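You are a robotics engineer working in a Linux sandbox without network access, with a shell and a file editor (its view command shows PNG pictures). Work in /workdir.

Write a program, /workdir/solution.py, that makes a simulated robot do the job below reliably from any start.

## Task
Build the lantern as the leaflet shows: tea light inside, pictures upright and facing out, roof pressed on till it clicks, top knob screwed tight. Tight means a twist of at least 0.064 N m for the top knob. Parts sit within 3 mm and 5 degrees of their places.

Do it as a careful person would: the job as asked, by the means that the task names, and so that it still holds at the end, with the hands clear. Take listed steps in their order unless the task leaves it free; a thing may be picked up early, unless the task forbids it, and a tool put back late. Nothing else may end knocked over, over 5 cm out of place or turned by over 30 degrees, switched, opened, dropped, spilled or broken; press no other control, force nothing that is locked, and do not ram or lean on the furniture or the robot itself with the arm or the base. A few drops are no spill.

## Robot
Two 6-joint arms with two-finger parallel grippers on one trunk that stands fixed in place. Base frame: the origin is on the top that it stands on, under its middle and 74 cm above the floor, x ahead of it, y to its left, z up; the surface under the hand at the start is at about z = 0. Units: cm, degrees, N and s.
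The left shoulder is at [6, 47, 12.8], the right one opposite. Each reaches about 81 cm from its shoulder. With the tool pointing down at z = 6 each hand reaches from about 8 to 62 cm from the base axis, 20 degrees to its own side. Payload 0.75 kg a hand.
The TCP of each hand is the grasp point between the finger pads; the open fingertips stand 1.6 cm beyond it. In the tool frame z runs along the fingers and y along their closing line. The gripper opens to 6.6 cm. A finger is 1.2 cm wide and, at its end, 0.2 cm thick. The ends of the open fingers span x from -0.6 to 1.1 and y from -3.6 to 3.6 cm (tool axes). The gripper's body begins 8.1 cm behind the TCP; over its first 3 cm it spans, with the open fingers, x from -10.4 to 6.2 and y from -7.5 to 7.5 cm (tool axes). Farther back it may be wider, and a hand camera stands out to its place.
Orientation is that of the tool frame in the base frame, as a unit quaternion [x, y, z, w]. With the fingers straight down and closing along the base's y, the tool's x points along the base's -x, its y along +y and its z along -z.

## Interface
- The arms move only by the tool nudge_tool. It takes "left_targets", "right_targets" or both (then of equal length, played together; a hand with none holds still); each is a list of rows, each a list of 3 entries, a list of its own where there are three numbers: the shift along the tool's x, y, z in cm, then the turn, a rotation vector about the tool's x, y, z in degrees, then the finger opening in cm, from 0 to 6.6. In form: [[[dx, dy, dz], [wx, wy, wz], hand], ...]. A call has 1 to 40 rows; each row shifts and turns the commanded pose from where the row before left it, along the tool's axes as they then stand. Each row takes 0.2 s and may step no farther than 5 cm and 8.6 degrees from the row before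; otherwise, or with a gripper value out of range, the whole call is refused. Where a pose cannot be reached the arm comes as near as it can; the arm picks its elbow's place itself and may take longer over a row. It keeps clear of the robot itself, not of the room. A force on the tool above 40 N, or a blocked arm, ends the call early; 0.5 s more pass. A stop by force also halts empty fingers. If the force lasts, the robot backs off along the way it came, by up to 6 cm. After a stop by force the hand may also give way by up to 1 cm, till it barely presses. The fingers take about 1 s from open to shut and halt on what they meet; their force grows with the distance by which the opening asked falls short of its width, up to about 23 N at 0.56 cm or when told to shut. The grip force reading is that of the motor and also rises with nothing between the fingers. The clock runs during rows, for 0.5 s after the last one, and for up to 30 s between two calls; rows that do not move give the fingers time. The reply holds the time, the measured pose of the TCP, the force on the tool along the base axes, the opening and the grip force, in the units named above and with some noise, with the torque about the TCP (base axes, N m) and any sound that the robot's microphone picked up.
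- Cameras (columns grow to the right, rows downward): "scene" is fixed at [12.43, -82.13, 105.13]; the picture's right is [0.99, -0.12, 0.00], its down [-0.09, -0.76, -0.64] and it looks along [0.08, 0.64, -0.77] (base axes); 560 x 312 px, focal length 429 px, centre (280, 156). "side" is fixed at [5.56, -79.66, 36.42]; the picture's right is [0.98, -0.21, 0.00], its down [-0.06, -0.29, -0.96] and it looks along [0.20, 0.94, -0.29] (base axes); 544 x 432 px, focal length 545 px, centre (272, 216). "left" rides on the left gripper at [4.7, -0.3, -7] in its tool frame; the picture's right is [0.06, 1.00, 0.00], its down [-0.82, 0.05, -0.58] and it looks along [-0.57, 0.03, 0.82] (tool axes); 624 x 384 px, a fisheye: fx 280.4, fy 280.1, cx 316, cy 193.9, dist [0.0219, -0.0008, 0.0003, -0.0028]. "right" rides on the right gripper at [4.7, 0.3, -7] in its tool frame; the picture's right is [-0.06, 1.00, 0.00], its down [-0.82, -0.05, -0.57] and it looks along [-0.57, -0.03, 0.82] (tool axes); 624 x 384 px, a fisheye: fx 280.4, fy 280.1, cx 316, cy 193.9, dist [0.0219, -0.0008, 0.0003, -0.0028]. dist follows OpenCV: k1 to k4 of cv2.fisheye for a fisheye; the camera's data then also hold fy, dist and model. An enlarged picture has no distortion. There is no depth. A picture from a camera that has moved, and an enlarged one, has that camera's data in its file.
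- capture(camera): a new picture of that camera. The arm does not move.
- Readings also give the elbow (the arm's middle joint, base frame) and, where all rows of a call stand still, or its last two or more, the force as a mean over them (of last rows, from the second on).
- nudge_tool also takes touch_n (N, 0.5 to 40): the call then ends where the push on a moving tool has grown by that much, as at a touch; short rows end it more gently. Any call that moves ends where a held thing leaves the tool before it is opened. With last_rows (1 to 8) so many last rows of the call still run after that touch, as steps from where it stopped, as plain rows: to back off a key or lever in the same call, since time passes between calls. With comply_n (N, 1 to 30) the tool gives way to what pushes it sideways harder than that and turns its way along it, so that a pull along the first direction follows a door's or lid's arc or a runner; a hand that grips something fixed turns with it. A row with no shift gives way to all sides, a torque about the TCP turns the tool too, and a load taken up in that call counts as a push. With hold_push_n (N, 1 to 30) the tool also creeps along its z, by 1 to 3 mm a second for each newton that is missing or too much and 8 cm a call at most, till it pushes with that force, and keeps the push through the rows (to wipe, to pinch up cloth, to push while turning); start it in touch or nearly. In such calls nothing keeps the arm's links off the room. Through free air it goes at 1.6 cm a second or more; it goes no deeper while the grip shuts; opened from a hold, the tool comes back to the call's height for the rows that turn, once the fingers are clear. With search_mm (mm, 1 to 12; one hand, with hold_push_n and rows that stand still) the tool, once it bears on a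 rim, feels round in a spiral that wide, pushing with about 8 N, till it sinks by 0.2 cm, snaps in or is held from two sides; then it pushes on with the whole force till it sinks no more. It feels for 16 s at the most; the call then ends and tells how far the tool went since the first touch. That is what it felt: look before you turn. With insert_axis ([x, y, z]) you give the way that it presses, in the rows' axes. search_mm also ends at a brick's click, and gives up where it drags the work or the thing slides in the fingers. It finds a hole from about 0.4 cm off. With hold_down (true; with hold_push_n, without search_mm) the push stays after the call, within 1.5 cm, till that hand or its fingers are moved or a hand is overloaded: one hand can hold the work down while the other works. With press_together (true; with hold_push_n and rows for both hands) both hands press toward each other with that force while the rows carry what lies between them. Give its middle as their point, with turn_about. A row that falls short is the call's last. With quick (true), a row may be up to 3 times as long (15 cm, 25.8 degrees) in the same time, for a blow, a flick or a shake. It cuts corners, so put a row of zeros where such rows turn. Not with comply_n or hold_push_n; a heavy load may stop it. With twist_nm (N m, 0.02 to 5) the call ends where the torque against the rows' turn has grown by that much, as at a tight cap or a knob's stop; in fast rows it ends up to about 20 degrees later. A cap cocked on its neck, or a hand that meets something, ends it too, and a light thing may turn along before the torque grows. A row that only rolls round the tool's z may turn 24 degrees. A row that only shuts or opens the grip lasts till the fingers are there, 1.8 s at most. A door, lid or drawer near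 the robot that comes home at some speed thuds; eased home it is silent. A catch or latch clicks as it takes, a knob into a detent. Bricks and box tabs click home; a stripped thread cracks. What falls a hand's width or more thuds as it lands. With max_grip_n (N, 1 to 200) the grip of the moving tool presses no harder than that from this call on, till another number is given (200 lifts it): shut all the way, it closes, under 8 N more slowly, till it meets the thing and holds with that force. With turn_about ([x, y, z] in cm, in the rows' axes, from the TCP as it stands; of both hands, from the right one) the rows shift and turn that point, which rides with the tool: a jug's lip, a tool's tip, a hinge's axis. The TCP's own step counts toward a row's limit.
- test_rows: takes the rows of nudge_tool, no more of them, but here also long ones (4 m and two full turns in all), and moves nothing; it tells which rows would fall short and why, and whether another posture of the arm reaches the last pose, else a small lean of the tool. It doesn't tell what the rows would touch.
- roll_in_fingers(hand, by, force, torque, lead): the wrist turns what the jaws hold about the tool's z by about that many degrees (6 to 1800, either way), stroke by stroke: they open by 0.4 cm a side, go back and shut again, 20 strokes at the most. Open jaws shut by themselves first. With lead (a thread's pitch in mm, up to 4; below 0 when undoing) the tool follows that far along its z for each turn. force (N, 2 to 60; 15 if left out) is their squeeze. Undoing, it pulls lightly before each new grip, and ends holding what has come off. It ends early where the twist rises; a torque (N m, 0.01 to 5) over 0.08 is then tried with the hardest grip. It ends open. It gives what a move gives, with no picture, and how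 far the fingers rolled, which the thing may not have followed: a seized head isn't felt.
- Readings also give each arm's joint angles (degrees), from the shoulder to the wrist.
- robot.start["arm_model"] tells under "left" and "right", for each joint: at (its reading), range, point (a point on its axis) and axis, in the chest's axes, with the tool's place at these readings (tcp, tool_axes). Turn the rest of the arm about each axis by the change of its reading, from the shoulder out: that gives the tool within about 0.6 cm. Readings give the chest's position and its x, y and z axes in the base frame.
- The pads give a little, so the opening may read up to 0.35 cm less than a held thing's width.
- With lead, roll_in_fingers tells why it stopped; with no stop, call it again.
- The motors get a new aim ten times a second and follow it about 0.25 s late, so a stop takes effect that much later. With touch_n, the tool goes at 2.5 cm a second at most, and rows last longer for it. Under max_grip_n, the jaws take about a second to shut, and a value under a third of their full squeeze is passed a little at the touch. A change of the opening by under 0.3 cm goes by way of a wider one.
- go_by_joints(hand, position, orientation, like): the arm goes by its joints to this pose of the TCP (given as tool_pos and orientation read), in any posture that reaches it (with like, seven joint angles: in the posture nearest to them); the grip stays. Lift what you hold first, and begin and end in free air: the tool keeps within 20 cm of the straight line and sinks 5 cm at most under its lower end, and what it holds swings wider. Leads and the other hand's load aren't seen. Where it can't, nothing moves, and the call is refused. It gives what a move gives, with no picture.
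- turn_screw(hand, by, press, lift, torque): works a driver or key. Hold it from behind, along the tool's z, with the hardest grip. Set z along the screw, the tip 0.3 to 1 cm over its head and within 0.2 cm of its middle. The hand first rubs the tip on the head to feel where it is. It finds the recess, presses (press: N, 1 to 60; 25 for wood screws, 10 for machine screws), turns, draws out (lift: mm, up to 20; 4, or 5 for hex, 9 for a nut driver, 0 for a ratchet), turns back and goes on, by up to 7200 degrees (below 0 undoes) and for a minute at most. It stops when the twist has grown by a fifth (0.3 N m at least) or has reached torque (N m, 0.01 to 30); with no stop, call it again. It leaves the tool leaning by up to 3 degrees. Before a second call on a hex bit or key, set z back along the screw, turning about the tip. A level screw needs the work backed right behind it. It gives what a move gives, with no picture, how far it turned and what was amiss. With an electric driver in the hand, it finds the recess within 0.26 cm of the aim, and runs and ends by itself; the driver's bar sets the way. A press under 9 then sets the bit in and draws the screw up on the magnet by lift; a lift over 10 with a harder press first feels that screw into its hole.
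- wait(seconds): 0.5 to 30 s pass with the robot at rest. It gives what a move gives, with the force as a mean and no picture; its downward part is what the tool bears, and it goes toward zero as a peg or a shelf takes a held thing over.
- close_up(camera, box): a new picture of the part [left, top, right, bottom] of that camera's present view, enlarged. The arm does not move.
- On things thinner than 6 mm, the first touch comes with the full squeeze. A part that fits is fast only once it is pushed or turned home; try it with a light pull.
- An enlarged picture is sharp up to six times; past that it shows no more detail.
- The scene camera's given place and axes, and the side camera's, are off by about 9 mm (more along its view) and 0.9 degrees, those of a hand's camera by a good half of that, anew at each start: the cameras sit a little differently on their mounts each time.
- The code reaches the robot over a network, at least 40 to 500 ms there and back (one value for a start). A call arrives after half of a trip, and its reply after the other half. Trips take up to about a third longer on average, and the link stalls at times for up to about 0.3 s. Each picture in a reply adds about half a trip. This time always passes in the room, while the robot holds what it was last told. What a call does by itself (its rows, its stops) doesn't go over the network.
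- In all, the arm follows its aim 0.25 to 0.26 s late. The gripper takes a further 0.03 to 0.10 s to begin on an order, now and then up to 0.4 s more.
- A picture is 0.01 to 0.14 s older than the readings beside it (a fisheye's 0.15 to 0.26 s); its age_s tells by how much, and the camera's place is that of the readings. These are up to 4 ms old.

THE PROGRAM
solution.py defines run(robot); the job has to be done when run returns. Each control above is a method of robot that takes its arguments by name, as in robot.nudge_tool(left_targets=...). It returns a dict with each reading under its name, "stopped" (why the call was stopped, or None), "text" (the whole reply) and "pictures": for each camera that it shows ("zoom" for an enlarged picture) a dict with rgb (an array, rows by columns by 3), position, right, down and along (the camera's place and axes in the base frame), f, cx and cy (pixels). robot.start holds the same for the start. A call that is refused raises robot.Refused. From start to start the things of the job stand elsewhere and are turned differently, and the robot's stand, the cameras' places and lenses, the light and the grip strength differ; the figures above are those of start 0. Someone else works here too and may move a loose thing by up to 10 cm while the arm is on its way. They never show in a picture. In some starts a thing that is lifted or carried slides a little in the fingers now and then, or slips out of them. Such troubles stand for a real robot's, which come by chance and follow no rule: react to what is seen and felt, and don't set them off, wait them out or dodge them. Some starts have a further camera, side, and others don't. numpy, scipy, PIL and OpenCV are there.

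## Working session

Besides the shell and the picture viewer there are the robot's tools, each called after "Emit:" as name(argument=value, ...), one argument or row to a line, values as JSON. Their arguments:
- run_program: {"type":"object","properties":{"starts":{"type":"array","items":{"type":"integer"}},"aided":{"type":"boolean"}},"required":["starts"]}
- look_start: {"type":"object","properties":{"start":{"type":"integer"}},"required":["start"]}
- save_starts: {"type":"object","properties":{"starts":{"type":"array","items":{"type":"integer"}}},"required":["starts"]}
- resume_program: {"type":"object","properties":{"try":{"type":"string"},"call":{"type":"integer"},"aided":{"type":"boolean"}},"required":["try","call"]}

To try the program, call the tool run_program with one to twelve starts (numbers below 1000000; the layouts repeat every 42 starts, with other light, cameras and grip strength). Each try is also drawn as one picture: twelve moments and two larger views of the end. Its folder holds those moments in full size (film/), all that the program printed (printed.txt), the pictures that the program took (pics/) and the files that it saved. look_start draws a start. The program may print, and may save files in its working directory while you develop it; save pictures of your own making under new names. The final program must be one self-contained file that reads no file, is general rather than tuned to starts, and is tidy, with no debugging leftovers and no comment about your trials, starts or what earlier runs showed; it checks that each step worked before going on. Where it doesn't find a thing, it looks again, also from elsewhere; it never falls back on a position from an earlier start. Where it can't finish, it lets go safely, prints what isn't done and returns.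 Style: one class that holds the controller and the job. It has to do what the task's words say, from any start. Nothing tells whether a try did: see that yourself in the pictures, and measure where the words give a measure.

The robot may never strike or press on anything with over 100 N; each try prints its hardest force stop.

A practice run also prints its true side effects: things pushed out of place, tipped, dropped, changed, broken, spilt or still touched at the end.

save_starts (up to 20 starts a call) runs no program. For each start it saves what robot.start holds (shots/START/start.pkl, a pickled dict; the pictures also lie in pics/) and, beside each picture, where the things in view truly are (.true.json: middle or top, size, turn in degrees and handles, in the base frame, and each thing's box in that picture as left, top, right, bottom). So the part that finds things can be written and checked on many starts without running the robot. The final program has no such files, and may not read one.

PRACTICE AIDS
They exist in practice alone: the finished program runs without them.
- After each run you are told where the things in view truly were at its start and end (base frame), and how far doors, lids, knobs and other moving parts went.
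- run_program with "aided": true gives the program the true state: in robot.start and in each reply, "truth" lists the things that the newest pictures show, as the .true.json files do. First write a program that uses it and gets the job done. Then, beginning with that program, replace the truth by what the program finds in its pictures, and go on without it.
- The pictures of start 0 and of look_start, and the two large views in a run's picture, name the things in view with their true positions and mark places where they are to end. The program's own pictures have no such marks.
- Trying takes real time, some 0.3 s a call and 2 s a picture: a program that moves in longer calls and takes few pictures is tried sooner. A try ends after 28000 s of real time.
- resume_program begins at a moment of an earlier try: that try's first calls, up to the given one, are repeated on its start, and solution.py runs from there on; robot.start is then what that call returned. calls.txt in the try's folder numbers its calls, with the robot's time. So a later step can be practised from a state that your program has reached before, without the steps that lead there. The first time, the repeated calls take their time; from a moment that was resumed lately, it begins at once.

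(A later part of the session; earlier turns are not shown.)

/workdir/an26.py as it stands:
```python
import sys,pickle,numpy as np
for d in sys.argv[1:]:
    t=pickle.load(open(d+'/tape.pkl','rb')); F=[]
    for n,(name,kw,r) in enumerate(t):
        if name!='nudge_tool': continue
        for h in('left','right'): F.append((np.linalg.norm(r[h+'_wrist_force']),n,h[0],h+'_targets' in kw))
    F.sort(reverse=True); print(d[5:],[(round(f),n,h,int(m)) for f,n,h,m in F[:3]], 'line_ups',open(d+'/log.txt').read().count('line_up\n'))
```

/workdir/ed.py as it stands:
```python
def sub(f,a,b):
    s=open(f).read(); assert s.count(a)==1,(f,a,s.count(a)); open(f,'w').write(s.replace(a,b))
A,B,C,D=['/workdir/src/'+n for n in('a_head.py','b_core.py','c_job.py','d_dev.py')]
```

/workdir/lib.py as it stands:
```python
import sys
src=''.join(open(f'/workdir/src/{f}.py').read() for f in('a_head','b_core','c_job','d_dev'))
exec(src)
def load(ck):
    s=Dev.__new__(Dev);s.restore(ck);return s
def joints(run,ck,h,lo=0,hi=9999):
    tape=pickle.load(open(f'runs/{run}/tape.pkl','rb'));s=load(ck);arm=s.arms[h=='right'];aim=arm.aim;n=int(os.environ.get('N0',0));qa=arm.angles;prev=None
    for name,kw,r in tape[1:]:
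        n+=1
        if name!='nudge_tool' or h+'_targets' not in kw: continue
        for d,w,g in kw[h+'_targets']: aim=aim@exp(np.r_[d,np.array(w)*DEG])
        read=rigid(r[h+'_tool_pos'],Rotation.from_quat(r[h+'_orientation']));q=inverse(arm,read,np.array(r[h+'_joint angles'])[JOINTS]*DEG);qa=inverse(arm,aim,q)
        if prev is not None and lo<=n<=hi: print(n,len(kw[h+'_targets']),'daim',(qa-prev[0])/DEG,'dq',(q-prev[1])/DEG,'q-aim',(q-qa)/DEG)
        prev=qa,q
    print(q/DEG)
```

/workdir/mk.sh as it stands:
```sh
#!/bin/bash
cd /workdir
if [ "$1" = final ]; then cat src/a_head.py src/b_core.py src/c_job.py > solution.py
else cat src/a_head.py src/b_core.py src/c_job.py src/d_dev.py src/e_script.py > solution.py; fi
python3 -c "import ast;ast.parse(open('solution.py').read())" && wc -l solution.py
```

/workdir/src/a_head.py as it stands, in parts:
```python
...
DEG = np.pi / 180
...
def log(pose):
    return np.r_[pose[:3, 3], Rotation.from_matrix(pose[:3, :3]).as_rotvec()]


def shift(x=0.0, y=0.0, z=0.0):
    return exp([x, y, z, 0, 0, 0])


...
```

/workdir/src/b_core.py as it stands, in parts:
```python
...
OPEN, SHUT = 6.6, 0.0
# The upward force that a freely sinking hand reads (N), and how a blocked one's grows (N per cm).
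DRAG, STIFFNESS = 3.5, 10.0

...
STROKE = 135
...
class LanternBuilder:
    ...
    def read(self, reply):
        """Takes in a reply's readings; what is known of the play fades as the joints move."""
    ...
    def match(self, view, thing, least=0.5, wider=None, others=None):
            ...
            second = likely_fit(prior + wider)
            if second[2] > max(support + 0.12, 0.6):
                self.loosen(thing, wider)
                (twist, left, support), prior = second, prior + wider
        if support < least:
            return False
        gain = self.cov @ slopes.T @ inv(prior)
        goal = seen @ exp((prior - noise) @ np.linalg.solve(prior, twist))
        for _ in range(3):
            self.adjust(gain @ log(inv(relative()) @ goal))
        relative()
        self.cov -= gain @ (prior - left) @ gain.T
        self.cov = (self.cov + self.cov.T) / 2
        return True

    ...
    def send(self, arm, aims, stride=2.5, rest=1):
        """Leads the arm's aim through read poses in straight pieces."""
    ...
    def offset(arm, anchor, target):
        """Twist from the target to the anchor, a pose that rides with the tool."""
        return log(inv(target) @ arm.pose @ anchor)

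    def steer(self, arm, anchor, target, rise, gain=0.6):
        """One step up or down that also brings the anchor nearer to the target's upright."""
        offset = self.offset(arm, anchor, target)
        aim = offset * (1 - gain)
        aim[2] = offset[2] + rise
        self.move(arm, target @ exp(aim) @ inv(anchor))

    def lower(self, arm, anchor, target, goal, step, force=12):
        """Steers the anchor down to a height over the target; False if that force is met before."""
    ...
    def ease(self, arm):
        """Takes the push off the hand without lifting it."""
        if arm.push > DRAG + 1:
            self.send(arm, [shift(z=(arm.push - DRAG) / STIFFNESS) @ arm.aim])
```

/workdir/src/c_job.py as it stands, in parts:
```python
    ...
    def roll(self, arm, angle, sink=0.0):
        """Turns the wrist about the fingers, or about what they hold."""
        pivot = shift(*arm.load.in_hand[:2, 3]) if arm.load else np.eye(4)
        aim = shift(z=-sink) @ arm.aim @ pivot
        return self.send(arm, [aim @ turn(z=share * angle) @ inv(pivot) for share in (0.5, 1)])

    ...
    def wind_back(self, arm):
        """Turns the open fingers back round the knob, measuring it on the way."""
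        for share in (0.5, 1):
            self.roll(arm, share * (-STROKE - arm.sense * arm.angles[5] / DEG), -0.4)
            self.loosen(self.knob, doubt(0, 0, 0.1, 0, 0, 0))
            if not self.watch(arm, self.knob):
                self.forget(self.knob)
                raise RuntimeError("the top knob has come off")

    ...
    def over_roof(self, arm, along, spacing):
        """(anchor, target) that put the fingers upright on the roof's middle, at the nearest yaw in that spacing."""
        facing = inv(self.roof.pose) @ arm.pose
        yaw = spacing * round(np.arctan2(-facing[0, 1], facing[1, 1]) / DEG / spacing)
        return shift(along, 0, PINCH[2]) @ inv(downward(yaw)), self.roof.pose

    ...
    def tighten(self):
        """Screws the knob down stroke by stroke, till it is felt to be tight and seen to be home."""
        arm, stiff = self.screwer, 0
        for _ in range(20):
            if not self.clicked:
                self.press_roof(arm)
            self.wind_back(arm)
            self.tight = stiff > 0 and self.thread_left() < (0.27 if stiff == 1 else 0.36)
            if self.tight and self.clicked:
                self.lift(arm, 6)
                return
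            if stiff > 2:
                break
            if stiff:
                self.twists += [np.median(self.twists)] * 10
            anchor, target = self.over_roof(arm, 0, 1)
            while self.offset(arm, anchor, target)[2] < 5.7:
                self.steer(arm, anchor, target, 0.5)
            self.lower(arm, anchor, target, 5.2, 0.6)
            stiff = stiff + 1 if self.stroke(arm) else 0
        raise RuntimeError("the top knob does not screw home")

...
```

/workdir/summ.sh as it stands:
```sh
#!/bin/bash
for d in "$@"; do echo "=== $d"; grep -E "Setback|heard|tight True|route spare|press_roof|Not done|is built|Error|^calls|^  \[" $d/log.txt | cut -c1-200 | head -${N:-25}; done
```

View /tmp/v.png

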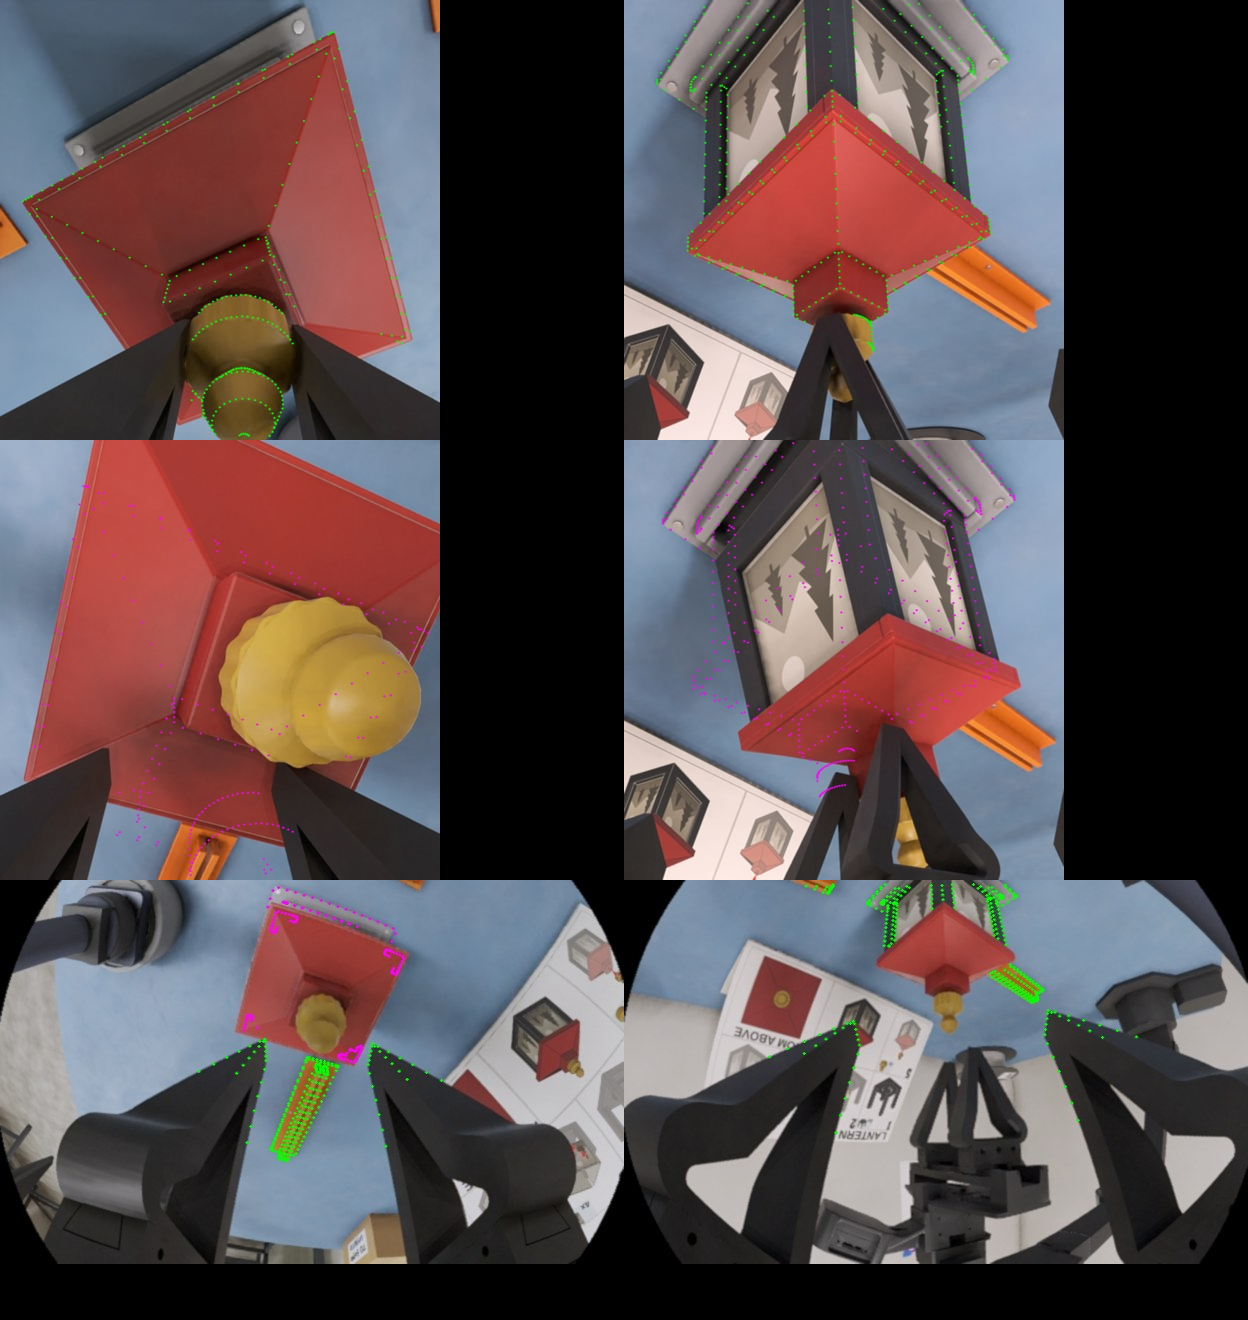

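```bash
cd /workdir && python3 - <<'E'
from ed import *
sub(C, '''        """Turns the open fingers back round the knob, measuring it on the way."""
        for share in (0.5, 1):
            self.roll(arm, share * (-STROKE - arm.sense * arm.angles[5] / DEG), -0.4)
''', '''        """Lifts the open fingers clear of the roof's boss and turns them back, measuring the knob on the way."""
        anchor, target = self.over_roof(arm, 0, 1)
        while self.offset(arm, anchor, target)[2] < 5.7:
            self.steer(arm, anchor, target, 0.5)
        for share in (0.5, 1):
            self.roll(arm, share * (-STROKE - arm.sense * arm.angles[5] / DEG))
''')
sub(C, '''            anchor, target = self.over_roof(arm, 0, 1)
            while self.offset(arm, anchor, target)[2] < 5.7:
                self.steer(arm, anchor, target, 0.5)
            self.lower(arm, anchor, target, 5.2, 0.6)
''', '''            self.lower(arm, *self.over_roof(arm, 0, 1), 5.2, 0.6)
''')
E
cat > an29.py <<'E'
import pickle,sys,glob,re
import numpy as np
for d in sys.argv[1:]:
    try: tape=pickle.load(open(d+'/tape.pkl','rb'))
    except Exception: continue
    marks=[(int(m.group(1)),m.group(2)) for m in re.finditer(r'## \[(\d+)\] (\w+ ?\w*)',open(d+'/log.txt').read())]
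    ev=[];f0=None
    for n,(name,kw,r) in enumerate(tape):
        for t in r.get('truth') or []:
            if 'frame' in t['name']:
                f0=f0 or t
                if t.get('tilt',0)>=2 or abs(t['centre'][2]-5.1)>0.15: ev.append((n,t.get('tilt'),t['centre'][2],[m for k,m in marks if k<=n][-1]))
    if ev: print(d,len(ev),ev[0],max(ev,key=lambda e:e[1]))
E
python3 an29.py runs/03[1-7]_*
```

```text
runs/031_start14 1 (326, 0, 5.3, 'leave ') (326, 0, 5.3, 'leave ')
runs/031_start16 1 (321, 0, 5.3, 'leave ') (321, 0, 5.3, 'leave ')
runs/031_start19 161 (111, 2, 5.2, 'line_up') (384, 8, 5.9, 'line_up')
runs/031_start25 1 (314, 0, 5.3, 'leave ') (314, 0, 5.3, 'leave ')
runs/031_start4 2 (587, 1, 5.3, 'stroke knob') (587, 1, 5.3, 'stroke knob')
runs/032_start19 1 (367, 0, 5.3, 'leave ') (367, 0, 5.3, 'leave ')
runs/032_start24 5 (441, 1, 5.3, 'stroke knob') (441, 1, 5.3, 'stroke knob')
runs/032_start26 2 (69, 2, 5.2, 'leave ') (70, 3, 5.4, 'leave ')
runs/032_start27 1 (346, 1, 5.3, 'leave ') (346, 1, 5.3, 'leave ')
runs/032_start29 1 (420, 1, 5.3, 'line_up') (420, 1, 5.3, 'line_up')
runs/032_start30 27 (327, 2, 5.2, 'line_up') (392, 13, 5.9, 'leave ')
runs/032_start31 3 (146, 2, 5.2, 'line_up') (146, 2, 5.2, 'line_up')
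runs/032_start32 1 (323, 0, 5.5, 'leave ') (323, 0, 5.5, 'leave ')
runs/032_start33 1 (68, 3, 5.3, 'leave ') (68, 3, 5.3, 'leave ')
runs/032_start34 1 (320, 0, 5.6, 'leave ') (320, 0, 5.6, 'leave ')
runs/032_start35 4 (310, 2, 5.2, 'line_up') (310, 2, 5.2, 'line_up')
runs/033_start19 2 (320, 0, 5.4, 'leave ') (456, 2, 5.2, 'stroke knob')
runs/033_start26 1 (74, 2, 5.2, 'leave ') (74, 2, 5.2, 'leave ')
runs/033_start31 3 (306, 6, 5.5, 'line_up') (306, 6, 5.5, 'line_up')
runs/033_start37 2 (408, 0, 5.3, 'stroke knob') (408, 0, 5.3, 'stroke knob')
runs/033_start38 2 (475, 1, 5.3, 'stroke knob') (475, 1, 5.3, 'stroke knob')
runs/034_start19 1 (337, 0, 5.4, 'leave ') (337, 0, 5.4, 'leave ')
runs/034_start51 8 (77, 2, 5.3, 'line_up') (117, 3, 5.3, 'leave ')
runs/037_start41 1 (343, 1, 5.5, 'leave ') (343, 1, 5.5, 'leave ')
runs/037_start59 1 (335, 0, 5.4, 'leave ') (335, 0, 5.4, 'leave ')
runs/037_start69 2 (75, 2, 5.2, 'leave ') (75, 2, 5.2, 'leave ')
runs/037_start71 5 (440, 15, 6.1, 'line_up') (440, 15, 6.1, 'line_up')
runs/037_start74 1 (336, 0, 5.6, 'leave ') (336, 0, 5.6, 'leave ')
runs/037_start76 1 (335, 0, 5.4, 'leave ') (335, 0, 5.4, 'leave ')
runs/037_start83 1 (325, 0, 5.4, 'leave ') (325, 0, 5.4, 'leave ')
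```

```bash
cd /workdir && cat > an30.py <<'E'
from lib import *
run,lo,hi=sys.argv[1],int(sys.argv[2]),int(sys.argv[3])
tape=pickle.load(open(f'{run}/tape.pkl','rb'))
for n,(name,kw,r) in enumerate(tape):
    if lo<=n<=hi:
        t=[(x['name'][-5:],x['centre'],x['tilt']) for x in r.get('truth') or [] if any(k in x['name'] for k in sys.argv[4:])]
        if name=='nudge_tool':
            h=list(kw)[0][:-8]; k=kw[h+'_targets']
            print(n,h[0],len(k),np.array(r[h+'_tool_pos']),'F',r[h+'_wrist_force'],r[h+'_opening'],*t)
        else: print(n,name,*t)
E
python3 an30.py runs/037_start74 330 340 frame roof| cut -c1-190; python3 an30.py runs/037_start69 72 79 frame light| cut -c1-190;  python3 an30.py runs/034_start51 75 80 frame light | cut -c1-190; python3 an30.py runs/034_start51 112 120 frame | cut -c1-190
```

```text
330 l 2 [25.36 15.3  13.77] F [1.8, -3.1, 1.8] 2.9 (' roof', [24.6, 15.0, 12.2], 0) ('frame', [24.5, 14.9, 5.1], 0)
331 l 2 [25.35 15.24 13.56] F [-0.8, 0.1, 2.7] 2.9 (' roof', [24.6, 15.0, 12.0], 0) ('frame', [24.5, 15.0, 5.1], 0)
332 l 2 [25.31 15.24 13.42] F [0.6, -1.5, 11.1] 2.9 (' roof', [24.5, 15.0, 11.9], 0) ('frame', [24.5, 15.0, 5.1], 0)
333 l 2 [25.32 15.23 13.41] F [0.4, -1.4, 15.8] 2.9 (' roof', [24.5, 14.9, 11.9], 0) ('frame', [24.5, 14.9, 5.1], 0)
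334 l 2 [25.33 15.23 13.4 ] F [-2.0, 1.5, 19.6] 2.9 (' roof', [24.6, 14.9, 11.9], 0) ('frame', [24.5, 14.9, 5.1], 0)
335 l 2 [25.33 15.23 13.39] F [-3.1, 2.7, 24.8] 2.9 (' roof', [24.6, 14.9, 11.9], 0) ('frame', [24.6, 14.9, 5.1], 0)
336 l 2 [25.15 15.31 13.91] F [-2.2, 3.6, -6.5] 2.9 (' roof', [24.4, 15.1, 12.4], 0) ('frame', [24.4, 15.1, 5.6], 0)
337 l 3 [25.13 15.38 13.92] F [-0.7, 1.9, -3.2] 4.6 (' roof', [24.5, 15.0, 11.9], 0) ('frame', [24.5, 15.0, 5.1], 0)
338 l 2 [25.11 15.38 14.57] F [-1.2, 1.1, -4.6] 4.6 (' roof', [24.5, 15.0, 11.9], 0) ('frame', [24.5, 15.0, 5.1], 0)
339 l 3 [25.17 15.27 19.39] F [0.0, -0.7, -4.8] 4.6 (' roof', [24.5, 15.0, 11.9], 0) ('frame', [24.5, 15.0, 5.1], 0)
340 close_up (' roof', [24.5, 15.0, 11.9], 0) ('frame', [24.5, 15.0, 5.1], 0)
72 l 2 [24.92  9.91  4.38] F [0.5, 1.4, 10.4] 3.56 ('light', [24.6, 10.0, 3.8], 1) ('frame', [24.5, 10.0, 5.1], 0)
73 l 2 [24.89 10.    4.37] F [0.7, 0.1, 0.6] 3.56 ('light', [24.5, 10.1, 3.8], 1) ('frame', [24.4, 10.0, 5.1], 0)
74 l 3 [24.91 10.05  4.36] F [2.1, -2.2, 1.1] 5.68 ('light', [24.5, 10.0, 3.8], 0) ('frame', [24.4, 10.0, 5.1], 0)
75 l 2 [24.74 10.54  4.39] F [0.7, -1.5, -7.1] 5.68 ('light', [24.4, 10.1, 3.9], 2) ('frame', [24.4, 10.0, 5.2], 2)
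76 l 5 [24.89  9.98 14.3 ] F [0.1, 0.0, -6.0] 5.61 ('light', [24.4, 10.1, 3.8], 0) ('frame', [24.4, 10.0, 5.1], 0)
77 close_up ('light', [24.4, 10.1, 3.8], 0) ('frame', [24.4, 10.0, 5.1], 0)
78 close_up ('light', [24.4, 10.1, 3.8], 0) ('frame', [24.4, 10.0, 5.1], 0)
79 r 25 [ 23.87 -37.99  28.43] F [3.4, 1.7, 2.4] 6.61 ('light', [24.4, 10.1, 3.8], 0) ('frame', [24.4, 10.0, 5.1], 0)
75 r 2 [19.38  5.23  5.17] F [0.5, 2.5, 6.3] 3.56 ('light', [19.6, 5.0, 4.3], 1) ('frame', [19.5, 4.9, 5.2], 1)
76 r 2 [19.37  5.24  5.16] F [2.6, 8.3, 11.9] 3.53 ('light', [19.6, 5.0, 4.3], 1) ('frame', [19.5, 4.9, 5.2], 1)
77 r 2 [19.26  4.91  5.34] F [-0.5, -3.4, -3.2] 3.56 ('light', [19.4, 4.7, 4.4], 1) ('frame', [19.4, 4.8, 5.3], 2)
78 close_up ('light', [19.4, 4.7, 4.4], 1) ('frame', [19.4, 4.8, 5.3], 2)
79 close_up ('light', [19.4, 4.7, 4.5], 1) ('frame', [19.4, 4.8, 5.3], 2)
80 r 2 [19.24  4.93  6.49] F [4.1, 14.4, -1.3] 3.56 ('light', [19.4, 4.7, 5.6], 2) ('frame', [19.5, 4.9, 5.1], 0)
112 close_up ('frame', [19.4, 4.9, 5.2], 1)
113 r 2 [19.38  5.31  4.75] F [2.4, 7.0, 9.0] 3.54 ('frame', [19.5, 5.0, 5.1], 0)
114 r 2 [19.37  5.33  4.74] F [1.8, 6.6, 11.4] 3.54 ('frame', [19.5, 5.0, 5.1], 0)
115 r 2 [19.35  5.31  4.75] F [1.4, 6.2, 1.8] 3.54 ('frame', [19.5, 5.0, 5.1], 0)
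116 r 3 [19.23  5.37  4.72] F [1.8, 6.5, 1.1] 5.63 ('frame', [19.5, 5.0, 5.1], 0)
117 r 2 [19.12  4.88  4.77] F [-1.5, -1.2, -4.4] 5.63 ('frame', [19.5, 4.8, 5.3], 3)
118 r 6 [19.29  5.36 14.46] F [-0.6, -0.7, -3.6] 5.63 ('frame', [19.5, 4.9, 5.1], 0)
119 close_up ('frame', [19.5, 4.9, 5.1], 0)
120 close_up ('frame', [19.5, 4.9, 5.1], 0)
```

```bash
cd /workdir && python3 - <<'E'
from ed import *
sub(B, '''        if arm.push > DRAG + 1:
            self.send(arm, [shift(z=(arm.push - DRAG) / STIFFNESS) @ arm.aim])
''', '''        for _ in range(3):
            if arm.push > DRAG + 1.5:
                self.send(arm, [shift(z=(arm.push - DRAG) / STIFFNESS) @ arm.aim])
''')
sub(B, '''# The upward force that a freely sinking hand reads (N), and how a blocked one's grows (N per cm).
DRAG, STIFFNESS = 3.5, 10.0''', '''# The upward force that a freely sinking hand reads (N), and how a blocked one's grows at most (N per cm).
DRAG, STIFFNESS = 3.5, 18.0''')
E
grep -n STIFFNESS src/*.py | cut -c1-100; ./mk.sh
```

```text
src/b_core.py:11:DRAG, STIFFNESS = 3.5, 18.0
src/b_core.py:507:                self.send(arm, [shift(z=(arm.push - DRAG) / STIFFNESS) @ arm.aim])
1610 solution.py
```

Emit:
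run_program(
  starts=[71,84,85,86,87,88,89,90,91,92,93,95],
  aided=true,
)

```text
start 71: the program ran to its end; ended at 976 s after 711 calls; force stops 0; side effects: none; picture: runs/038_start71/film.png
truly, at the start (base frame, cm): electric tea light middle [24.7, 35.4, 2.0], turned 169.0 degrees; picture panel middle [24.5, 25.0, 4.4], turned -90.0 degrees; picture panel middle [24.5, 15.0, 4.4], turned -90.0 degrees; picture panel middle [24.5, -15.0, 4.4], turned -90.0 degrees; picture panel middle [24.5, -25.0, 4.4], turned -90.0 degrees; lantern roof middle [2.7, 15.1, 2.8], turned -73.0 degrees; top knob middle [1.9, -9.1, 1.7], turned 153.0 degrees; leaflet middle [52.8, 0.7, 13.3], turned -101.0 degrees; lantern frame middle [19.5, 0.0, 5.1], turned -90.0 degrees
truly, at the end (base frame, cm): electric tea light middle [19.5, 0.0, 3.8], turned 137.0 degrees; picture panel middle [19.5, 3.8, 5.8], turned 179.0 degrees; picture panel middle [23.3, -0.1, 5.8], turned 89.0 degrees; picture panel middle [19.4, -3.8, 5.8], turned -1.0 degrees; picture panel middle [15.7, 0.0, 5.8], turned -91.0 degrees; lantern roof middle [19.5, 0.0, 11.9], turned -91.0 degrees; top knob middle [19.5, 0.0, 15.4], turned 134.0 degrees; stock carton middle [56.5, -54.0, 5.5], turned -85.0 degrees; filament spool middle [56.5, 54.0, 3.3], turned 36.0 degrees
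Setback: the roof is not where it was
The lantern is built.
calls 711 pictures 136 cpu 64 clock 975.5

start 84: the program ran to its end; ended at 991 s after 653 calls; force stops 0; side effects: none; picture: runs/038_start84/film.png
truly, at the start (base frame, cm): electric tea light middle [20.2, 13.3, 2.0], turned -21.0 degrees; picture panel middle [29.5, 25.0, 4.4], turned -90.0 degrees; picture panel middle [29.5, 15.0, 4.4], turned -90.0 degrees; picture panel middle [29.5, -15.0, 4.4], turned -90.0 degrees; picture panel middle [29.5, -25.0, 4.4], turned -90.0 degrees; lantern roof middle [19.6, 35.7, 2.8], turned -87.0 degrees; top knob middle [21.4, -32.0, 1.7], turned -175.0 degrees; lantern frame middle [24.5, 0.0, 5.1], turned -90.0 degrees; leaflet middle [56.3, -7.1, 13.3], turned -93.0 degrees; stock carton middle [61.5, -54.0, 5.5], turned -85.0 degrees
truly, at the end (base frame, cm): electric tea light middle [24.5, 0.0, 3.8], turned -20.0 degrees; picture panel middle [24.5, 3.8, 5.8], turned 179.0 degrees; picture panel middle [28.3, 0.0, 5.8], turned 89.0 degrees; picture panel middle [24.4, -3.8, 5.8], turned -1.0 degrees; picture panel middle [20.7, 0.0, 5.8], turned -91.0 degrees; lantern roof middle [24.5, 0.0, 11.9], turned 0.0 degrees; top knob middle [24.5, 0.0, 15.4], turned 26.0 degrees
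The lantern is built.
calls 653 pictures 126 cpu 64 clock 991.2

start 85: the program ran to its end; ended at 1107 s after 654 calls; force stops 0; side effects: none; picture: runs/038_start85/film.png
truly, at the start (base frame, cm): electric tea light middle [34.5, -7.6, 2.0], turned 9.0 degrees; picture panel middle [24.5, 20.0, 4.4], turned -90.0 degrees; picture panel middle [24.5, 10.0, 4.4], turned -90.0 degrees; picture panel middle [24.5, -20.0, 4.4], turned -90.0 degrees; picture panel middle [24.5, -30.0, 4.4], turned -90.0 degrees; lantern roof middle [6.4, 19.8, 2.8], turned 121.0 degrees; top knob middle [33.4, -29.6, 1.7], turned 24.0 degrees; lantern frame middle [19.5, -5.0, 5.1], turned -90.0 degrees; leaflet middle [52.2, -4.3, 13.3], turned -102.0 degrees
truly, at the end (base frame, cm): electric tea light middle [19.5, -4.9, 3.8], turned 9.0 degrees; picture panel middle [15.7, -4.9, 5.8], turned -90.0 degrees; picture panel middle [19.5, -1.2, 5.8], turned 180.0 degrees; picture panel middle [19.5, -8.7, 5.8], turned 0.0 degrees; picture panel middle [23.3, -4.9, 5.8], turned 90.0 degrees; lantern roof middle [19.5, -5.0, 11.9], turned 0.0 degrees; top knob middle [19.5, -5.0, 15.4], turned -129.0 degrees; lantern frame middle [19.5, -5.0, 5.1], turned -90.0 degrees; filament spool middle [56.5, 49.0, 3.3], turned 36.0 degrees; stock carton middle [56.5, -59.0, 5.5], turned -85.0 degrees
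The lantern is built.
calls 654 pictures 127 cpu 63 clock 1107.0

start 86: the program ran to its end; ended at 956 s after 635 calls; force stops 0; side effects: none; picture: runs/038_start86/film.png
truly, at the start (base frame, cm): electric tea light middle [37.2, 17.8, 2.0], turned -179.0 degrees; picture panel middle [29.5, 30.0, 4.4], turned -90.0 degrees; picture panel middle [29.5, 20.0, 4.4], turned -90.0 degrees; picture panel middle [29.5, -10.0, 4.4], turned -90.0 degrees; picture panel middle [29.5, -20.0, 4.4], turned -90.0 degrees; lantern roof middle [20.5, 36.9, 2.8], turned -34.0 degrees; top knob middle [8.3, 10.6, 1.7], turned 176.0 degrees; lantern frame middle [24.5, 5.0, 5.1], turned -90.0 degrees; leaflet middle [54.9, 13.4, 13.3], turned -90.0 degrees
truly, at the end (base frame, cm): electric tea light middle [24.5, 5.0, 3.8], turned -180.0 degrees; picture panel middle [24.5, 8.8, 5.8], turned 180.0 degrees; picture panel middle [28.3, 5.0, 5.8], turned 90.0 degrees; picture panel middle [24.4, 1.2, 5.8], turned 0.0 degrees; picture panel middle [20.7, 5.1, 5.8], turned -90.0 degrees; lantern roof middle [24.5, 5.0, 11.9], turned 0.0 degrees; top knob middle [24.5, 5.0, 15.4], turned -144.0 degrees; lantern frame middle [24.5, 5.0, 5.1], turned -91.0 degrees; leaflet middle [54.9, 13.4, 13.3], turned -90.0 degrees; stock carton middle [61.5, -49.0, 5.5], turned -85.0 degrees
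The lantern is built.
calls 635 pictures 126 cpu 63 clock 956.4

start 87: the program ran to its end; ended at 967 s after 652 calls; force stops 0; side effects: none; picture: runs/038_start87/film.png
truly, at the start (base frame, cm): electric tea light middle [35.3, -6.7, 2.0], turned -45.0 degrees; picture panel middle [29.5, 30.0, 4.4], turned -90.0 degrees; picture panel middle [29.5, 20.0, 4.4], turned -90.0 degrees; picture panel middle [29.5, -10.0, 4.4], turned -90.0 degrees; picture panel middle [29.5, -20.0, 4.4], turned -90.0 degrees; lantern roof middle [17.4, 29.3, 2.8], turned -148.0 degrees; top knob middle [11.8, 8.8, 1.7], turned 28.0 degrees; lantern frame middle [24.5, 5.0, 5.1], turned -90.0 degrees; leaflet middle [54.2, -1.8, 13.3], turned -87.0 degrees
truly, at the end (base frame, cm): electric tea light middle [24.5, 5.0, 3.8], turned -105.0 degrees; picture panel middle [24.5, 8.8, 5.8], turned 179.0 degrees; picture panel middle [28.3, 5.0, 5.8], turned 89.0 degrees; picture panel middle [24.5, 1.2, 5.8], turned -1.0 degrees; picture panel middle [20.7, 5.1, 5.8], turned -91.0 degrees; lantern roof middle [24.5, 5.0, 11.9], turned 180.0 degrees; top knob middle [24.5, 5.0, 15.4], turned 54.0 degrees; lantern frame middle [24.5, 5.0, 5.1], turned -91.0 degrees
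The lantern is built.
calls 652 pictures 125 cpu 63 clock 966.8

start 88: the program ran to its end; ended at 909 s after 638 calls; force stops 0; side effects: none; picture: runs/038_start88/film.png
truly, at the start (base frame, cm): electric tea light middle [17.5, -18.7, 2.0], turned -150.0 degrees; picture panel middle [29.5, 25.0, 4.4], turned -90.0 degrees; picture panel middle [29.5, 15.0, 4.4], turned -90.0 degrees; picture panel middle [29.5, -15.0, 4.4], turned -90.0 degrees; picture panel middle [29.5, -25.0, 4.4], turned -90.0 degrees; lantern roof middle [24.7, 36.8, 2.8], turned -159.0 degrees; top knob middle [11.4, 0.8, 1.7], turned 112.0 degrees; leaflet middle [42.9, -2.6, 13.3], turned -90.0 degrees; lantern frame middle [24.5, 0.0, 5.1], turned -90.0 degrees; stock carton middle [61.5, -54.0, 5.5], turned -85.0 degrees
truly, at the end (base frame, cm): electric tea light middle [24.5, 0.1, 3.8], turned -152.0 degrees; picture panel middle [24.5, 3.8, 5.8], turned 179.0 degrees; picture panel middle [28.3, 0.0, 5.8], turned 89.0 degrees; picture panel middle [24.4, -3.8, 5.8], turned -1.0 degrees; picture panel middle [20.7, 0.1, 5.8], turned -91.0 degrees; lantern roof middle [24.5, 0.0, 11.9], turned 179.0 degrees; top knob middle [24.5, 0.0, 15.4], turned 90.0 degrees; leaflet middle [42.9, -2.6, 13.3], turned -90.0 degrees
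The lantern is built.
calls 638 pictures 125 cpu 68 clock 909.0

start 89: the program ran to its end; ended at 1006 s after 683 calls; force stops 0; side effects: none; picture: runs/038_start89/film.png
truly, at the start (base frame, cm): electric tea light middle [31.7, -11.1, 2.0], turned 73.0 degrees; picture panel middle [24.5, 25.0, 4.4], turned -90.0 degrees; picture panel middle [24.5, 15.0, 4.4], turned -90.0 degrees; picture panel middle [24.5, -15.0, 4.4], turned -90.0 degrees; picture panel middle [24.5, -25.0, 4.4], turned -90.0 degrees; lantern roof middle [10.1, 30.4, 2.8], turned 113.0 degrees; top knob middle [29.6, 5.8, 1.7], turned 61.0 degrees; leaflet middle [46.6, -0.3, 13.3], turned -92.0 degrees; lantern frame middle [19.5, 0.0, 5.1], turned -90.0 degrees
truly, at the end (base frame, cm): electric tea light middle [19.5, 0.1, 3.8], turned 41.0 degrees; picture panel middle [19.5, 3.8, 5.8], turned 179.0 degrees; picture panel middle [23.3, -0.1, 5.8], turned 89.0 degrees; picture panel middle [19.4, -3.8, 5.8], turned -1.0 degrees; picture panel middle [15.7, 0.1, 5.8], turned -91.0 degrees; lantern roof middle [19.5, 0.0, 11.9], turned 179.0 degrees; top knob middle [19.5, 0.0, 15.4], turned 129.0 degrees; stock carton middle [56.5, -54.0, 5.5], turned -85.0 degrees; filament spool middle [56.5, 54.0, 3.3], turned 36.0 degrees
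Setback: the top knob is not where it was
The lantern is built.
calls 683 pictures 132 cpu 62 clock 1006.0

start 90: the program ran to its end; ended at 1114 s after 691 calls; force stops 0; side effects: none; picture: runs/038_start90/film.png
truly, at the start (base frame, cm): electric tea light middle [4.9, 11.1, 2.0], turned 128.0 degrees; picture panel middle [19.5, 25.0, 4.4], turned -90.0 degrees; picture panel middle [19.5, 15.0, 4.4], turned -90.0 degrees; picture panel middle [19.5, -15.0, 4.4], turned -90.0 degrees; picture panel middle [19.5, -25.0, 4.4], turned -90.0 degrees; lantern roof middle [27.9, 38.3, 2.8], turned -18.0 degrees; top knob middle [26.0, 1.6, 1.7], turned -104.0 degrees; leaflet middle [43.7, -7.5, 13.3], turned -80.0 degrees; lantern frame middle [14.5, 0.0, 5.1], turned -90.0 degrees; filament spool middle [51.5, 54.0, 3.3], turned 36.0 degrees
truly, at the end (base frame, cm): electric tea light middle [14.5, 0.0, 3.8], turned 126.0 degrees; picture panel middle [14.5, 3.8, 5.8], turned 179.0 degrees; picture panel middle [18.3, 0.0, 5.8], turned 89.0 degrees; picture panel middle [14.4, -3.8, 5.8], turned -1.0 degrees; picture panel middle [10.7, 0.0, 5.8], turned -91.0 degrees; lantern roof middle [14.5, 0.0, 11.9], turned -1.0 degrees; top knob middle [14.5, 0.0, 15.4], turned 118.0 degrees; stock carton middle [51.5, -54.0, 5.5], turned -85.0 degrees; filament spool middle [51.5, 54.0, 3.3], turned 36.0 degrees; leaflet middle [43.7, -7.5, 13.3], turned -80.0 degrees
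The lantern is built.
calls 691 pictures 131 cpu 64 clock 1114.3

start 91: the program ran to its end; ended at 1057 s after 711 calls; force stops 0; side effects: none; picture: runs/038_start91/film.png
truly, at the start (base frame, cm): electric tea light middle [12.1, -6.1, 2.0], turned -149.0 degrees; picture panel middle [29.5, 30.0, 4.4], turned -90.0 degrees; picture panel middle [29.5, 20.0, 4.4], turned -90.0 degrees; picture panel middle [29.5, -10.0, 4.4], turned -90.0 degrees; picture panel middle [29.5, -20.0, 4.4], turned -90.0 degrees; lantern roof middle [27.7, 45.8, 2.8], turned 125.0 degrees; top knob middle [15.9, 13.3, 1.7], turned -173.0 degrees; lantern frame middle [24.5, 5.0, 5.1], turned -90.0 degrees; leaflet middle [55.2, 1.1, 13.3], turned -77.0 degrees
truly, at the end (base frame, cm): electric tea light middle [24.6, 5.0, 3.8], turned -150.0 degrees; picture panel middle [24.6, 8.8, 5.8], turned 179.0 degrees; picture panel middle [28.3, 5.0, 5.8], turned 89.0 degrees; picture panel middle [24.5, 1.2, 5.8], turned -1.0 degrees; picture panel middle [20.7, 5.1, 5.8], turned -91.0 degrees; lantern roof middle [24.5, 5.0, 11.9], turned 89.0 degrees; top knob middle [24.5, 5.0, 15.4], turned -164.0 degrees; lantern frame middle [24.5, 5.0, 5.1], turned -91.0 degrees
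The lantern is built.
calls 711 pictures 129 cpu 68 clock 1056.7

start 92: the program ran to its end; ended at 934 s after 625 calls; force stops 0; side effects: none; picture: runs/038_start92/film.png
truly, at the start (base frame, cm): electric tea light middle [13.6, -12.3, 2.0], turned 10.0 degrees; picture panel middle [29.5, 30.0, 4.4], turned -90.0 degrees; picture panel middle [29.5, 20.0, 4.4], turned -90.0 degrees; picture panel middle [29.5, -10.0, 4.4], turned -90.0 degrees; picture panel middle [29.5, -20.0, 4.4], turned -90.0 degrees; lantern roof middle [14.1, 25.0, 2.8], turned -55.0 degrees; top knob middle [15.1, -4.3, 1.7], turned 164.0 degrees; lantern frame middle [24.5, 5.0, 5.1], turned -90.0 degrees; leaflet middle [55.5, 11.6, 13.3], turned -100.0 degrees; stock carton middle [61.5, -49.0, 5.5], turned -85.0 degrees
truly, at the end (base frame, cm): electric tea light middle [24.5, 5.1, 3.8], turned 97.0 degrees; picture panel middle [24.5, 8.8, 5.8], turned 179.0 degrees; picture panel middle [28.3, 5.0, 5.8], turned 90.0 degrees; picture panel middle [24.5, 1.2, 5.8], turned 0.0 degrees; picture panel middle [20.7, 5.0, 5.8], turned -90.0 degrees; lantern roof middle [24.5, 5.0, 11.9], turned -90.0 degrees; top knob middle [24.5, 5.0, 15.4], turned -127.0 degrees; lantern frame middle [24.5, 5.0, 5.1], turned -90.0 degrees; leaflet middle [55.5, 11.6, 13.3], turned -100.0 degrees
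The lantern is built.
calls 625 pictures 125 cpu 60 clock 934.1

start 93: the program ran to its end; ended at 997 s after 651 calls; force stops 0; side effects: none; picture: runs/038_start93/film.png
truly, at the start (base frame, cm): electric tea light middle [16.2, -14.9, 2.0], turned 89.0 degrees; picture panel middle [24.5, 30.0, 4.4], turned -90.0 degrees; picture panel middle [24.5, 20.0, 4.4], turned -90.0 degrees; picture panel middle [24.5, -10.0, 4.4], turned -90.0 degrees; picture panel middle [24.5, -20.0, 4.4], turned -90.0 degrees; lantern roof middle [5.4, 20.4, 2.8], turned -169.0 degrees; top knob middle [35.4, 19.1, 1.7], turned 42.0 degrees; leaflet middle [44.6, -7.1, 13.3], turned -74.0 degrees; lantern frame middle [19.5, 5.0, 5.1], turned -90.0 degrees
truly, at the end (base frame, cm): electric tea light middle [19.5, 5.1, 3.8], turned 178.0 degrees; picture panel middle [19.5, 8.8, 5.8], turned 179.0 degrees; picture panel middle [23.3, 4.9, 5.8], turned 89.0 degrees; picture panel middle [19.4, 1.2, 5.8], turned -1.0 degrees; picture panel middle [15.7, 5.1, 5.8], turned -91.0 degrees; lantern roof middle [19.5, 5.0, 11.9], turned 179.0 degrees; top knob middle [19.5, 5.0, 15.4], turned 30.0 degrees; stock carton middle [56.5, -49.0, 5.5], turned -85.0 degrees; lantern frame middle [19.5, 5.0, 5.1], turned -91.0 degrees; leaflet middle [44.6, -7.1, 13.3], turned -74.0 degrees
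The lantern is built.
calls 651 pictures 127 cpu 61 clock 997.2

start 95: the program ran to its end; ended at 979 s after 690 calls; force stops 0; side effects: none; picture: runs/038_start95/film.png
truly, at the start (base frame, cm): electric tea light middle [30.3, 5.3, 2.0], turned 16.0 degrees; picture panel middle [19.5, 30.0, 4.4], turned -90.0 degrees; picture panel middle [19.5, 20.0, 4.4], turned -90.0 degrees; picture panel middle [19.5, -10.0, 4.4], turned -90.0 degrees; picture panel middle [19.5, -20.0, 4.4], turned -90.0 degrees; lantern roof middle [8.5, 20.6, 2.8], turned -84.0 degrees; top knob middle [25.1, -2.2, 1.7], turned 30.0 degrees; leaflet middle [47.4, 2.9, 13.3], turned -95.0 degrees; lantern frame middle [14.5, 5.0, 5.1], turned -90.0 degrees
truly, at the end (base frame, cm): electric tea light middle [14.6, 5.0, 3.8], turned 10.0 degrees; picture panel middle [18.4, 4.9, 5.8], turned 90.0 degrees; picture panel middle [14.5, 8.7, 5.8], turned -180.0 degrees; picture panel middle [14.6, 1.1, 5.8], turned 0.0 degrees; picture panel middle [10.8, 4.9, 5.8], turned -90.0 degrees; lantern roof middle [14.6, 4.9, 11.9], turned -90.0 degrees; top knob middle [14.6, 4.9, 15.4], turned -116.0 degrees; stock carton middle [51.5, -49.0, 5.5], turned -85.0 degrees; filament spool middle [51.5, 59.0, 3.3], turned 36.0 degrees; lantern frame middle [14.6, 4.9, 5.1], turned -90.0 degrees
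The lantern is built.
calls 690 pictures 129 cpu 68 clock 979.2
```

```bash
cd /workdir; python3 an29.py runs/038_*; N=14 ./summ.sh runs/038_* | grep -E "===|pop|tight True|Setback" | cut -c1-130; python3 an26.py runs/038_* 2>&1 | cut -c1-120 | tail -13
```

```text
runs/038_start84 1 (332, 3, 5.3, 'leave ') (332, 3, 5.3, 'leave ')
runs/038_start87 1 (324, 2, 5.3, 'leave ') (324, 2, 5.3, 'leave ')
runs/038_start89 1 (336, 3, 5.3, 'leave ') (336, 3, 5.3, 'leave ')
runs/038_start90 1 (326, 3, 5.3, 'leave ') (326, 3, 5.3, 'leave ')
runs/038_start91 1 (329, 3, 5.3, 'leave ') (329, 3, 5.3, 'leave ')
runs/038_start92 1 (322, 3, 5.3, 'leave ') (322, 3, 5.3, 'leave ')
runs/038_start93 1 (321, 3, 5.3, 'leave ') (321, 3, 5.3, 'leave ')
runs/038_start95 1 (345, 3, 5.3, 'leave ') (345, 3, 5.3, 'leave ')
=== runs/038_start71
Setback: the roof is not where it was
     twists 12 16 16 16 10 17 26 tips [0.05 0.04 4.99] tight True
=== runs/038_start84
     twists 16 15 16 tips [ 0.01 -0.    5.09] tight True
=== runs/038_start85
     twists 18 13 20 tips [ 0.02 -0.01  5.23] tight True
=== runs/038_start86
     twists 11 14 13 13 16 16 15 tips [ 0.   -0.    4.89] tight True
=== runs/038_start87
     twists 14 14 14 16 tips [-0.    0.04  5.09] tight True
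=== runs/038_start88
     twists 7 6 1 10 5 8 8 17 17 16 20 23 tips [ 0.08 -0.02  4.72] tight True
     twists 3 3 5 3 4 4 3 5 6 4 2 10 9 10 8 13 13 12 13 10 13 18 16 16 11 14 26 tips [-0.01 -0.15  5.07] tight True
=== runs/038_start89
Setback: the top knob is not where it was
  [574] nudge_tool: None heard: pop
     twists 2 5 4 1 7 2 4 4 7 -1 3 5 11 9 14 15 15 14 14 17 29 tips [-0.02  0.04  4.7 ] tight True
=== runs/038_start90
     twists 11 14 16 13 17 12 tips [0.06 0.03 4.92] tight True
=== runs/038_start91
     twists 11 13 16 12 15 17 15 22 tips [-0.12 -0.07  5.05] tight True
=== runs/038_start92
     twists 9 18 15 14 14 18 27 tips [0.01 0.09 5.32] tight True
=== runs/038_start93
     twists 16 17 16 16 15 15 18 tips [0.02 0.13 4.87] tight True
=== runs/038_start95
     twists 14 13 18 20 tips [-0.01 -0.11  5.06] tight True
038_start71 [(21, 349, 'l', 1), (18, 347, 'l', 1), (18, 348, 'l', 1)] line_ups 7
038_start84 [(24, 328, 'l', 1), (21, 326, 'l', 1), (19, 325, 'l', 1)] line_ups 7
038_start85 [(22, 324, 'l', 1), (18, 323, 'l', 1), (17, 253, 'l', 1)] line_ups 7
038_start86 [(24, 326, 'l', 1), (19, 209, 'r', 1), (19, 325, 'l', 1)] line_ups 7
038_start87 [(24, 321, 'l', 1), (20, 263, 'r', 1), (20, 260, 'r', 1)] line_ups 7
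038_start88 [(26, 325, 'l', 1), (21, 324, 'l', 1), (19, 323, 'l', 1)] line_ups 7
038_start89 [(22, 334, 'l', 1), (20, 333, 'l', 1), (18, 332, 'l', 1)] line_ups 7
038_start90 [(23, 324, 'l', 1), (20, 323, 'l', 1), (19, 322, 'l', 1)] line_ups 7
038_start91 [(20, 327, 'l', 1), (19, 218, 'r', 1), (18, 271, 'r', 1)] line_ups 7
038_start92 [(22, 319, 'l', 1), (19, 264, 'r', 1), (19, 204, 'r', 1)] line_ups 7
038_start93 [(21, 319, 'l', 1), (17, 208, 'r', 1), (17, 210, 'r', 1)] line_ups 7
038_start95 [(23, 343, 'l', 1), (17, 125, 'l', 1), (17, 265, 'r', 1)] line_ups 7
```

```bash
cd /workdir && python3 an30.py runs/038_start84 322 335 frame | cut -c1-130; python3 an30.py runs/038_start91 324 332 frame | cut -c1-130; grep -E "st\[32[2-8]\]" runs/038_start84/log.txt | cut -c1-130
```

```text
322 l 2 [25.05 -0.3  13.69] F [6.4, -9.8, 11.9] 2.97 ('frame', [24.5, 0.0, 5.1], 0)
323 l 2 [25.06 -0.34 13.66] F [6.1, -8.1, 14.6] 2.98 ('frame', [24.5, 0.0, 5.1], 0)
324 l 2 [25.06 -0.32 13.66] F [4.8, -7.2, 15.6] 2.94 ('frame', [24.5, 0.0, 5.1], 0)
325 l 2 [25.06 -0.33 13.65] F [5.0, -7.6, 17.2] 2.94 ('frame', [24.5, 0.0, 5.1], 0)
326 l 2 [25.07 -0.33 13.65] F [3.9, -4.5, 19.9] 2.94 ('frame', [24.5, 0.0, 5.1], 0)
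327 l 2 [25.07 -0.33 13.64] F [-3.4, 5.4, 17.5] 2.94 ('frame', [24.5, 0.0, 5.1], 0)
328 l 2 [25.07 -0.34 13.64] F [2.4, -0.5, 23.5] 2.94 ('frame', [24.5, 0.0, 5.1], 0)
329 l 2 [25.05 -0.36 13.65] F [-5.7, 9.1, 6.7] 2.94 ('frame', [24.5, 0.0, 5.1], 0)
330 l 2 [25.05 -0.36 13.65] F [-5.5, 8.6, 5.5] 2.94 ('frame', [24.5, 0.0, 5.1], 0)
331 l 2 [25.04 -0.36 13.65] F [-5.6, 10.6, 3.5] 2.94 ('frame', [24.5, 0.0, 5.1], 0)
332 l 3 [24.97 -0.53 13.8 ] F [-3.4, 6.3, 5.3] 4.46 ('frame', [24.5, 0.2, 5.3], 3)
333 l 2 [24.94 -0.21 13.89] F [-7.4, 12.4, -2.8] 4.55 ('frame', [24.5, 0.0, 5.1], 0)
334 l 4 [24.99 -0.52 18.86] F [-8.2, 14.8, -6.0] 4.55 ('frame', [24.5, 0.0, 5.1], 0)
335 close_up ('frame', [24.5, 0.0, 5.1], 0)
324 l 2 [25.23  5.1  13.48] F [1.1, -2.8, 7.9] 2.91 ('frame', [24.5, 5.0, 5.1], 0)
325 l 2 [25.23  5.09 13.47] F [2.2, -5.1, 15.7] 2.91 ('frame', [24.5, 5.0, 5.1], 0)
326 l 2 [25.23  5.08 13.48] F [1.4, -2.1, 17.7] 2.91 ('frame', [24.5, 5.0, 5.1], 0)
327 l 2 [25.23  5.08 13.48] F [0.9, -1.9, 20.1] 2.92 ('frame', [24.5, 5.0, 5.1], 0)
328 l 2 [25.22  5.1  13.5 ] F [-3.5, 7.1, 3.3] 2.91 ('frame', [24.5, 5.0, 5.1], 0)
329 l 3 [25.21  4.94 13.66] F [0.3, -1.6, 7.1] 4.43 ('frame', [24.5, 5.3, 5.3], 3)
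330 l 2 [25.08  5.3  13.85] F [-5.2, 10.5, -3.7] 4.53 ('frame', [24.5, 5.0, 5.1], 0)
331 l 4 [25.28  5.   18.45] F [-1.6, 4.5, -2.6] 4.53 ('frame', [24.5, 5.0, 5.1], 0)
332 close_up ('frame', [24.5, 5.0, 5.1], 0)
    st[322] -0.30 off [ 0.03  0.06  0.03 -0.33  0.01  0.4 ] lag [-0.03  0.   -0.59] F [6.4, -9.8, 11.9] 2.97
    st[323] -0.30 off [ 0.03 -0.   -0.   -0.53  0.15  0.66] lag [-0.05  0.03 -0.86] F [6.1, -8.1, 14.6] 2.98
    st[324] -0.30 off [ 0.05 -0.01 -0.01 -0.86 -0.06  0.7 ] lag [-0.06 -0.   -1.16] F [4.8, -7.2, 15.6] 2.94
    st[325] -0.30 off [ 0.05 -0.02 -0.02 -0.86 -0.06  0.7 ] lag [-0.07 -0.   -1.45] F [5.0, -7.6, 17.2] 2.94
    st[326] -0.30 off [ 0.05 -0.03 -0.02 -1.07 -0.06  0.84] lag [-0.08 -0.01 -1.75] F [3.9, -4.5, 19.9] 2.94
    st[327] -0.30 off [ 0.05 -0.03 -0.03 -1.07 -0.06  0.84] lag [-0.09 -0.02 -2.04] F [-3.4, 5.4, 17.5] 2.94
    st[328] -0.30 off [ 0.05 -0.04 -0.03 -1.07 -0.06  0.84] lag [-0.1  -0.01 -2.34] F [2.4, -0.5, 23.5] 2.94
```

```bash
cd /workdir && python3 - <<'E'
from ed import *
sub(B, '''            if arm.push > DRAG + 1.5:
                self.send(arm, [shift(z=(arm.push - DRAG) / STIFFNESS) @ arm.aim])
''', '''            if arm.push > 0.5:
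                self.send(arm, [shift(z=(arm.push + 1.5) / STIFFNESS) @ arm.aim])
''')
E
./mk.sh
```

```text
1610 solution.py
```

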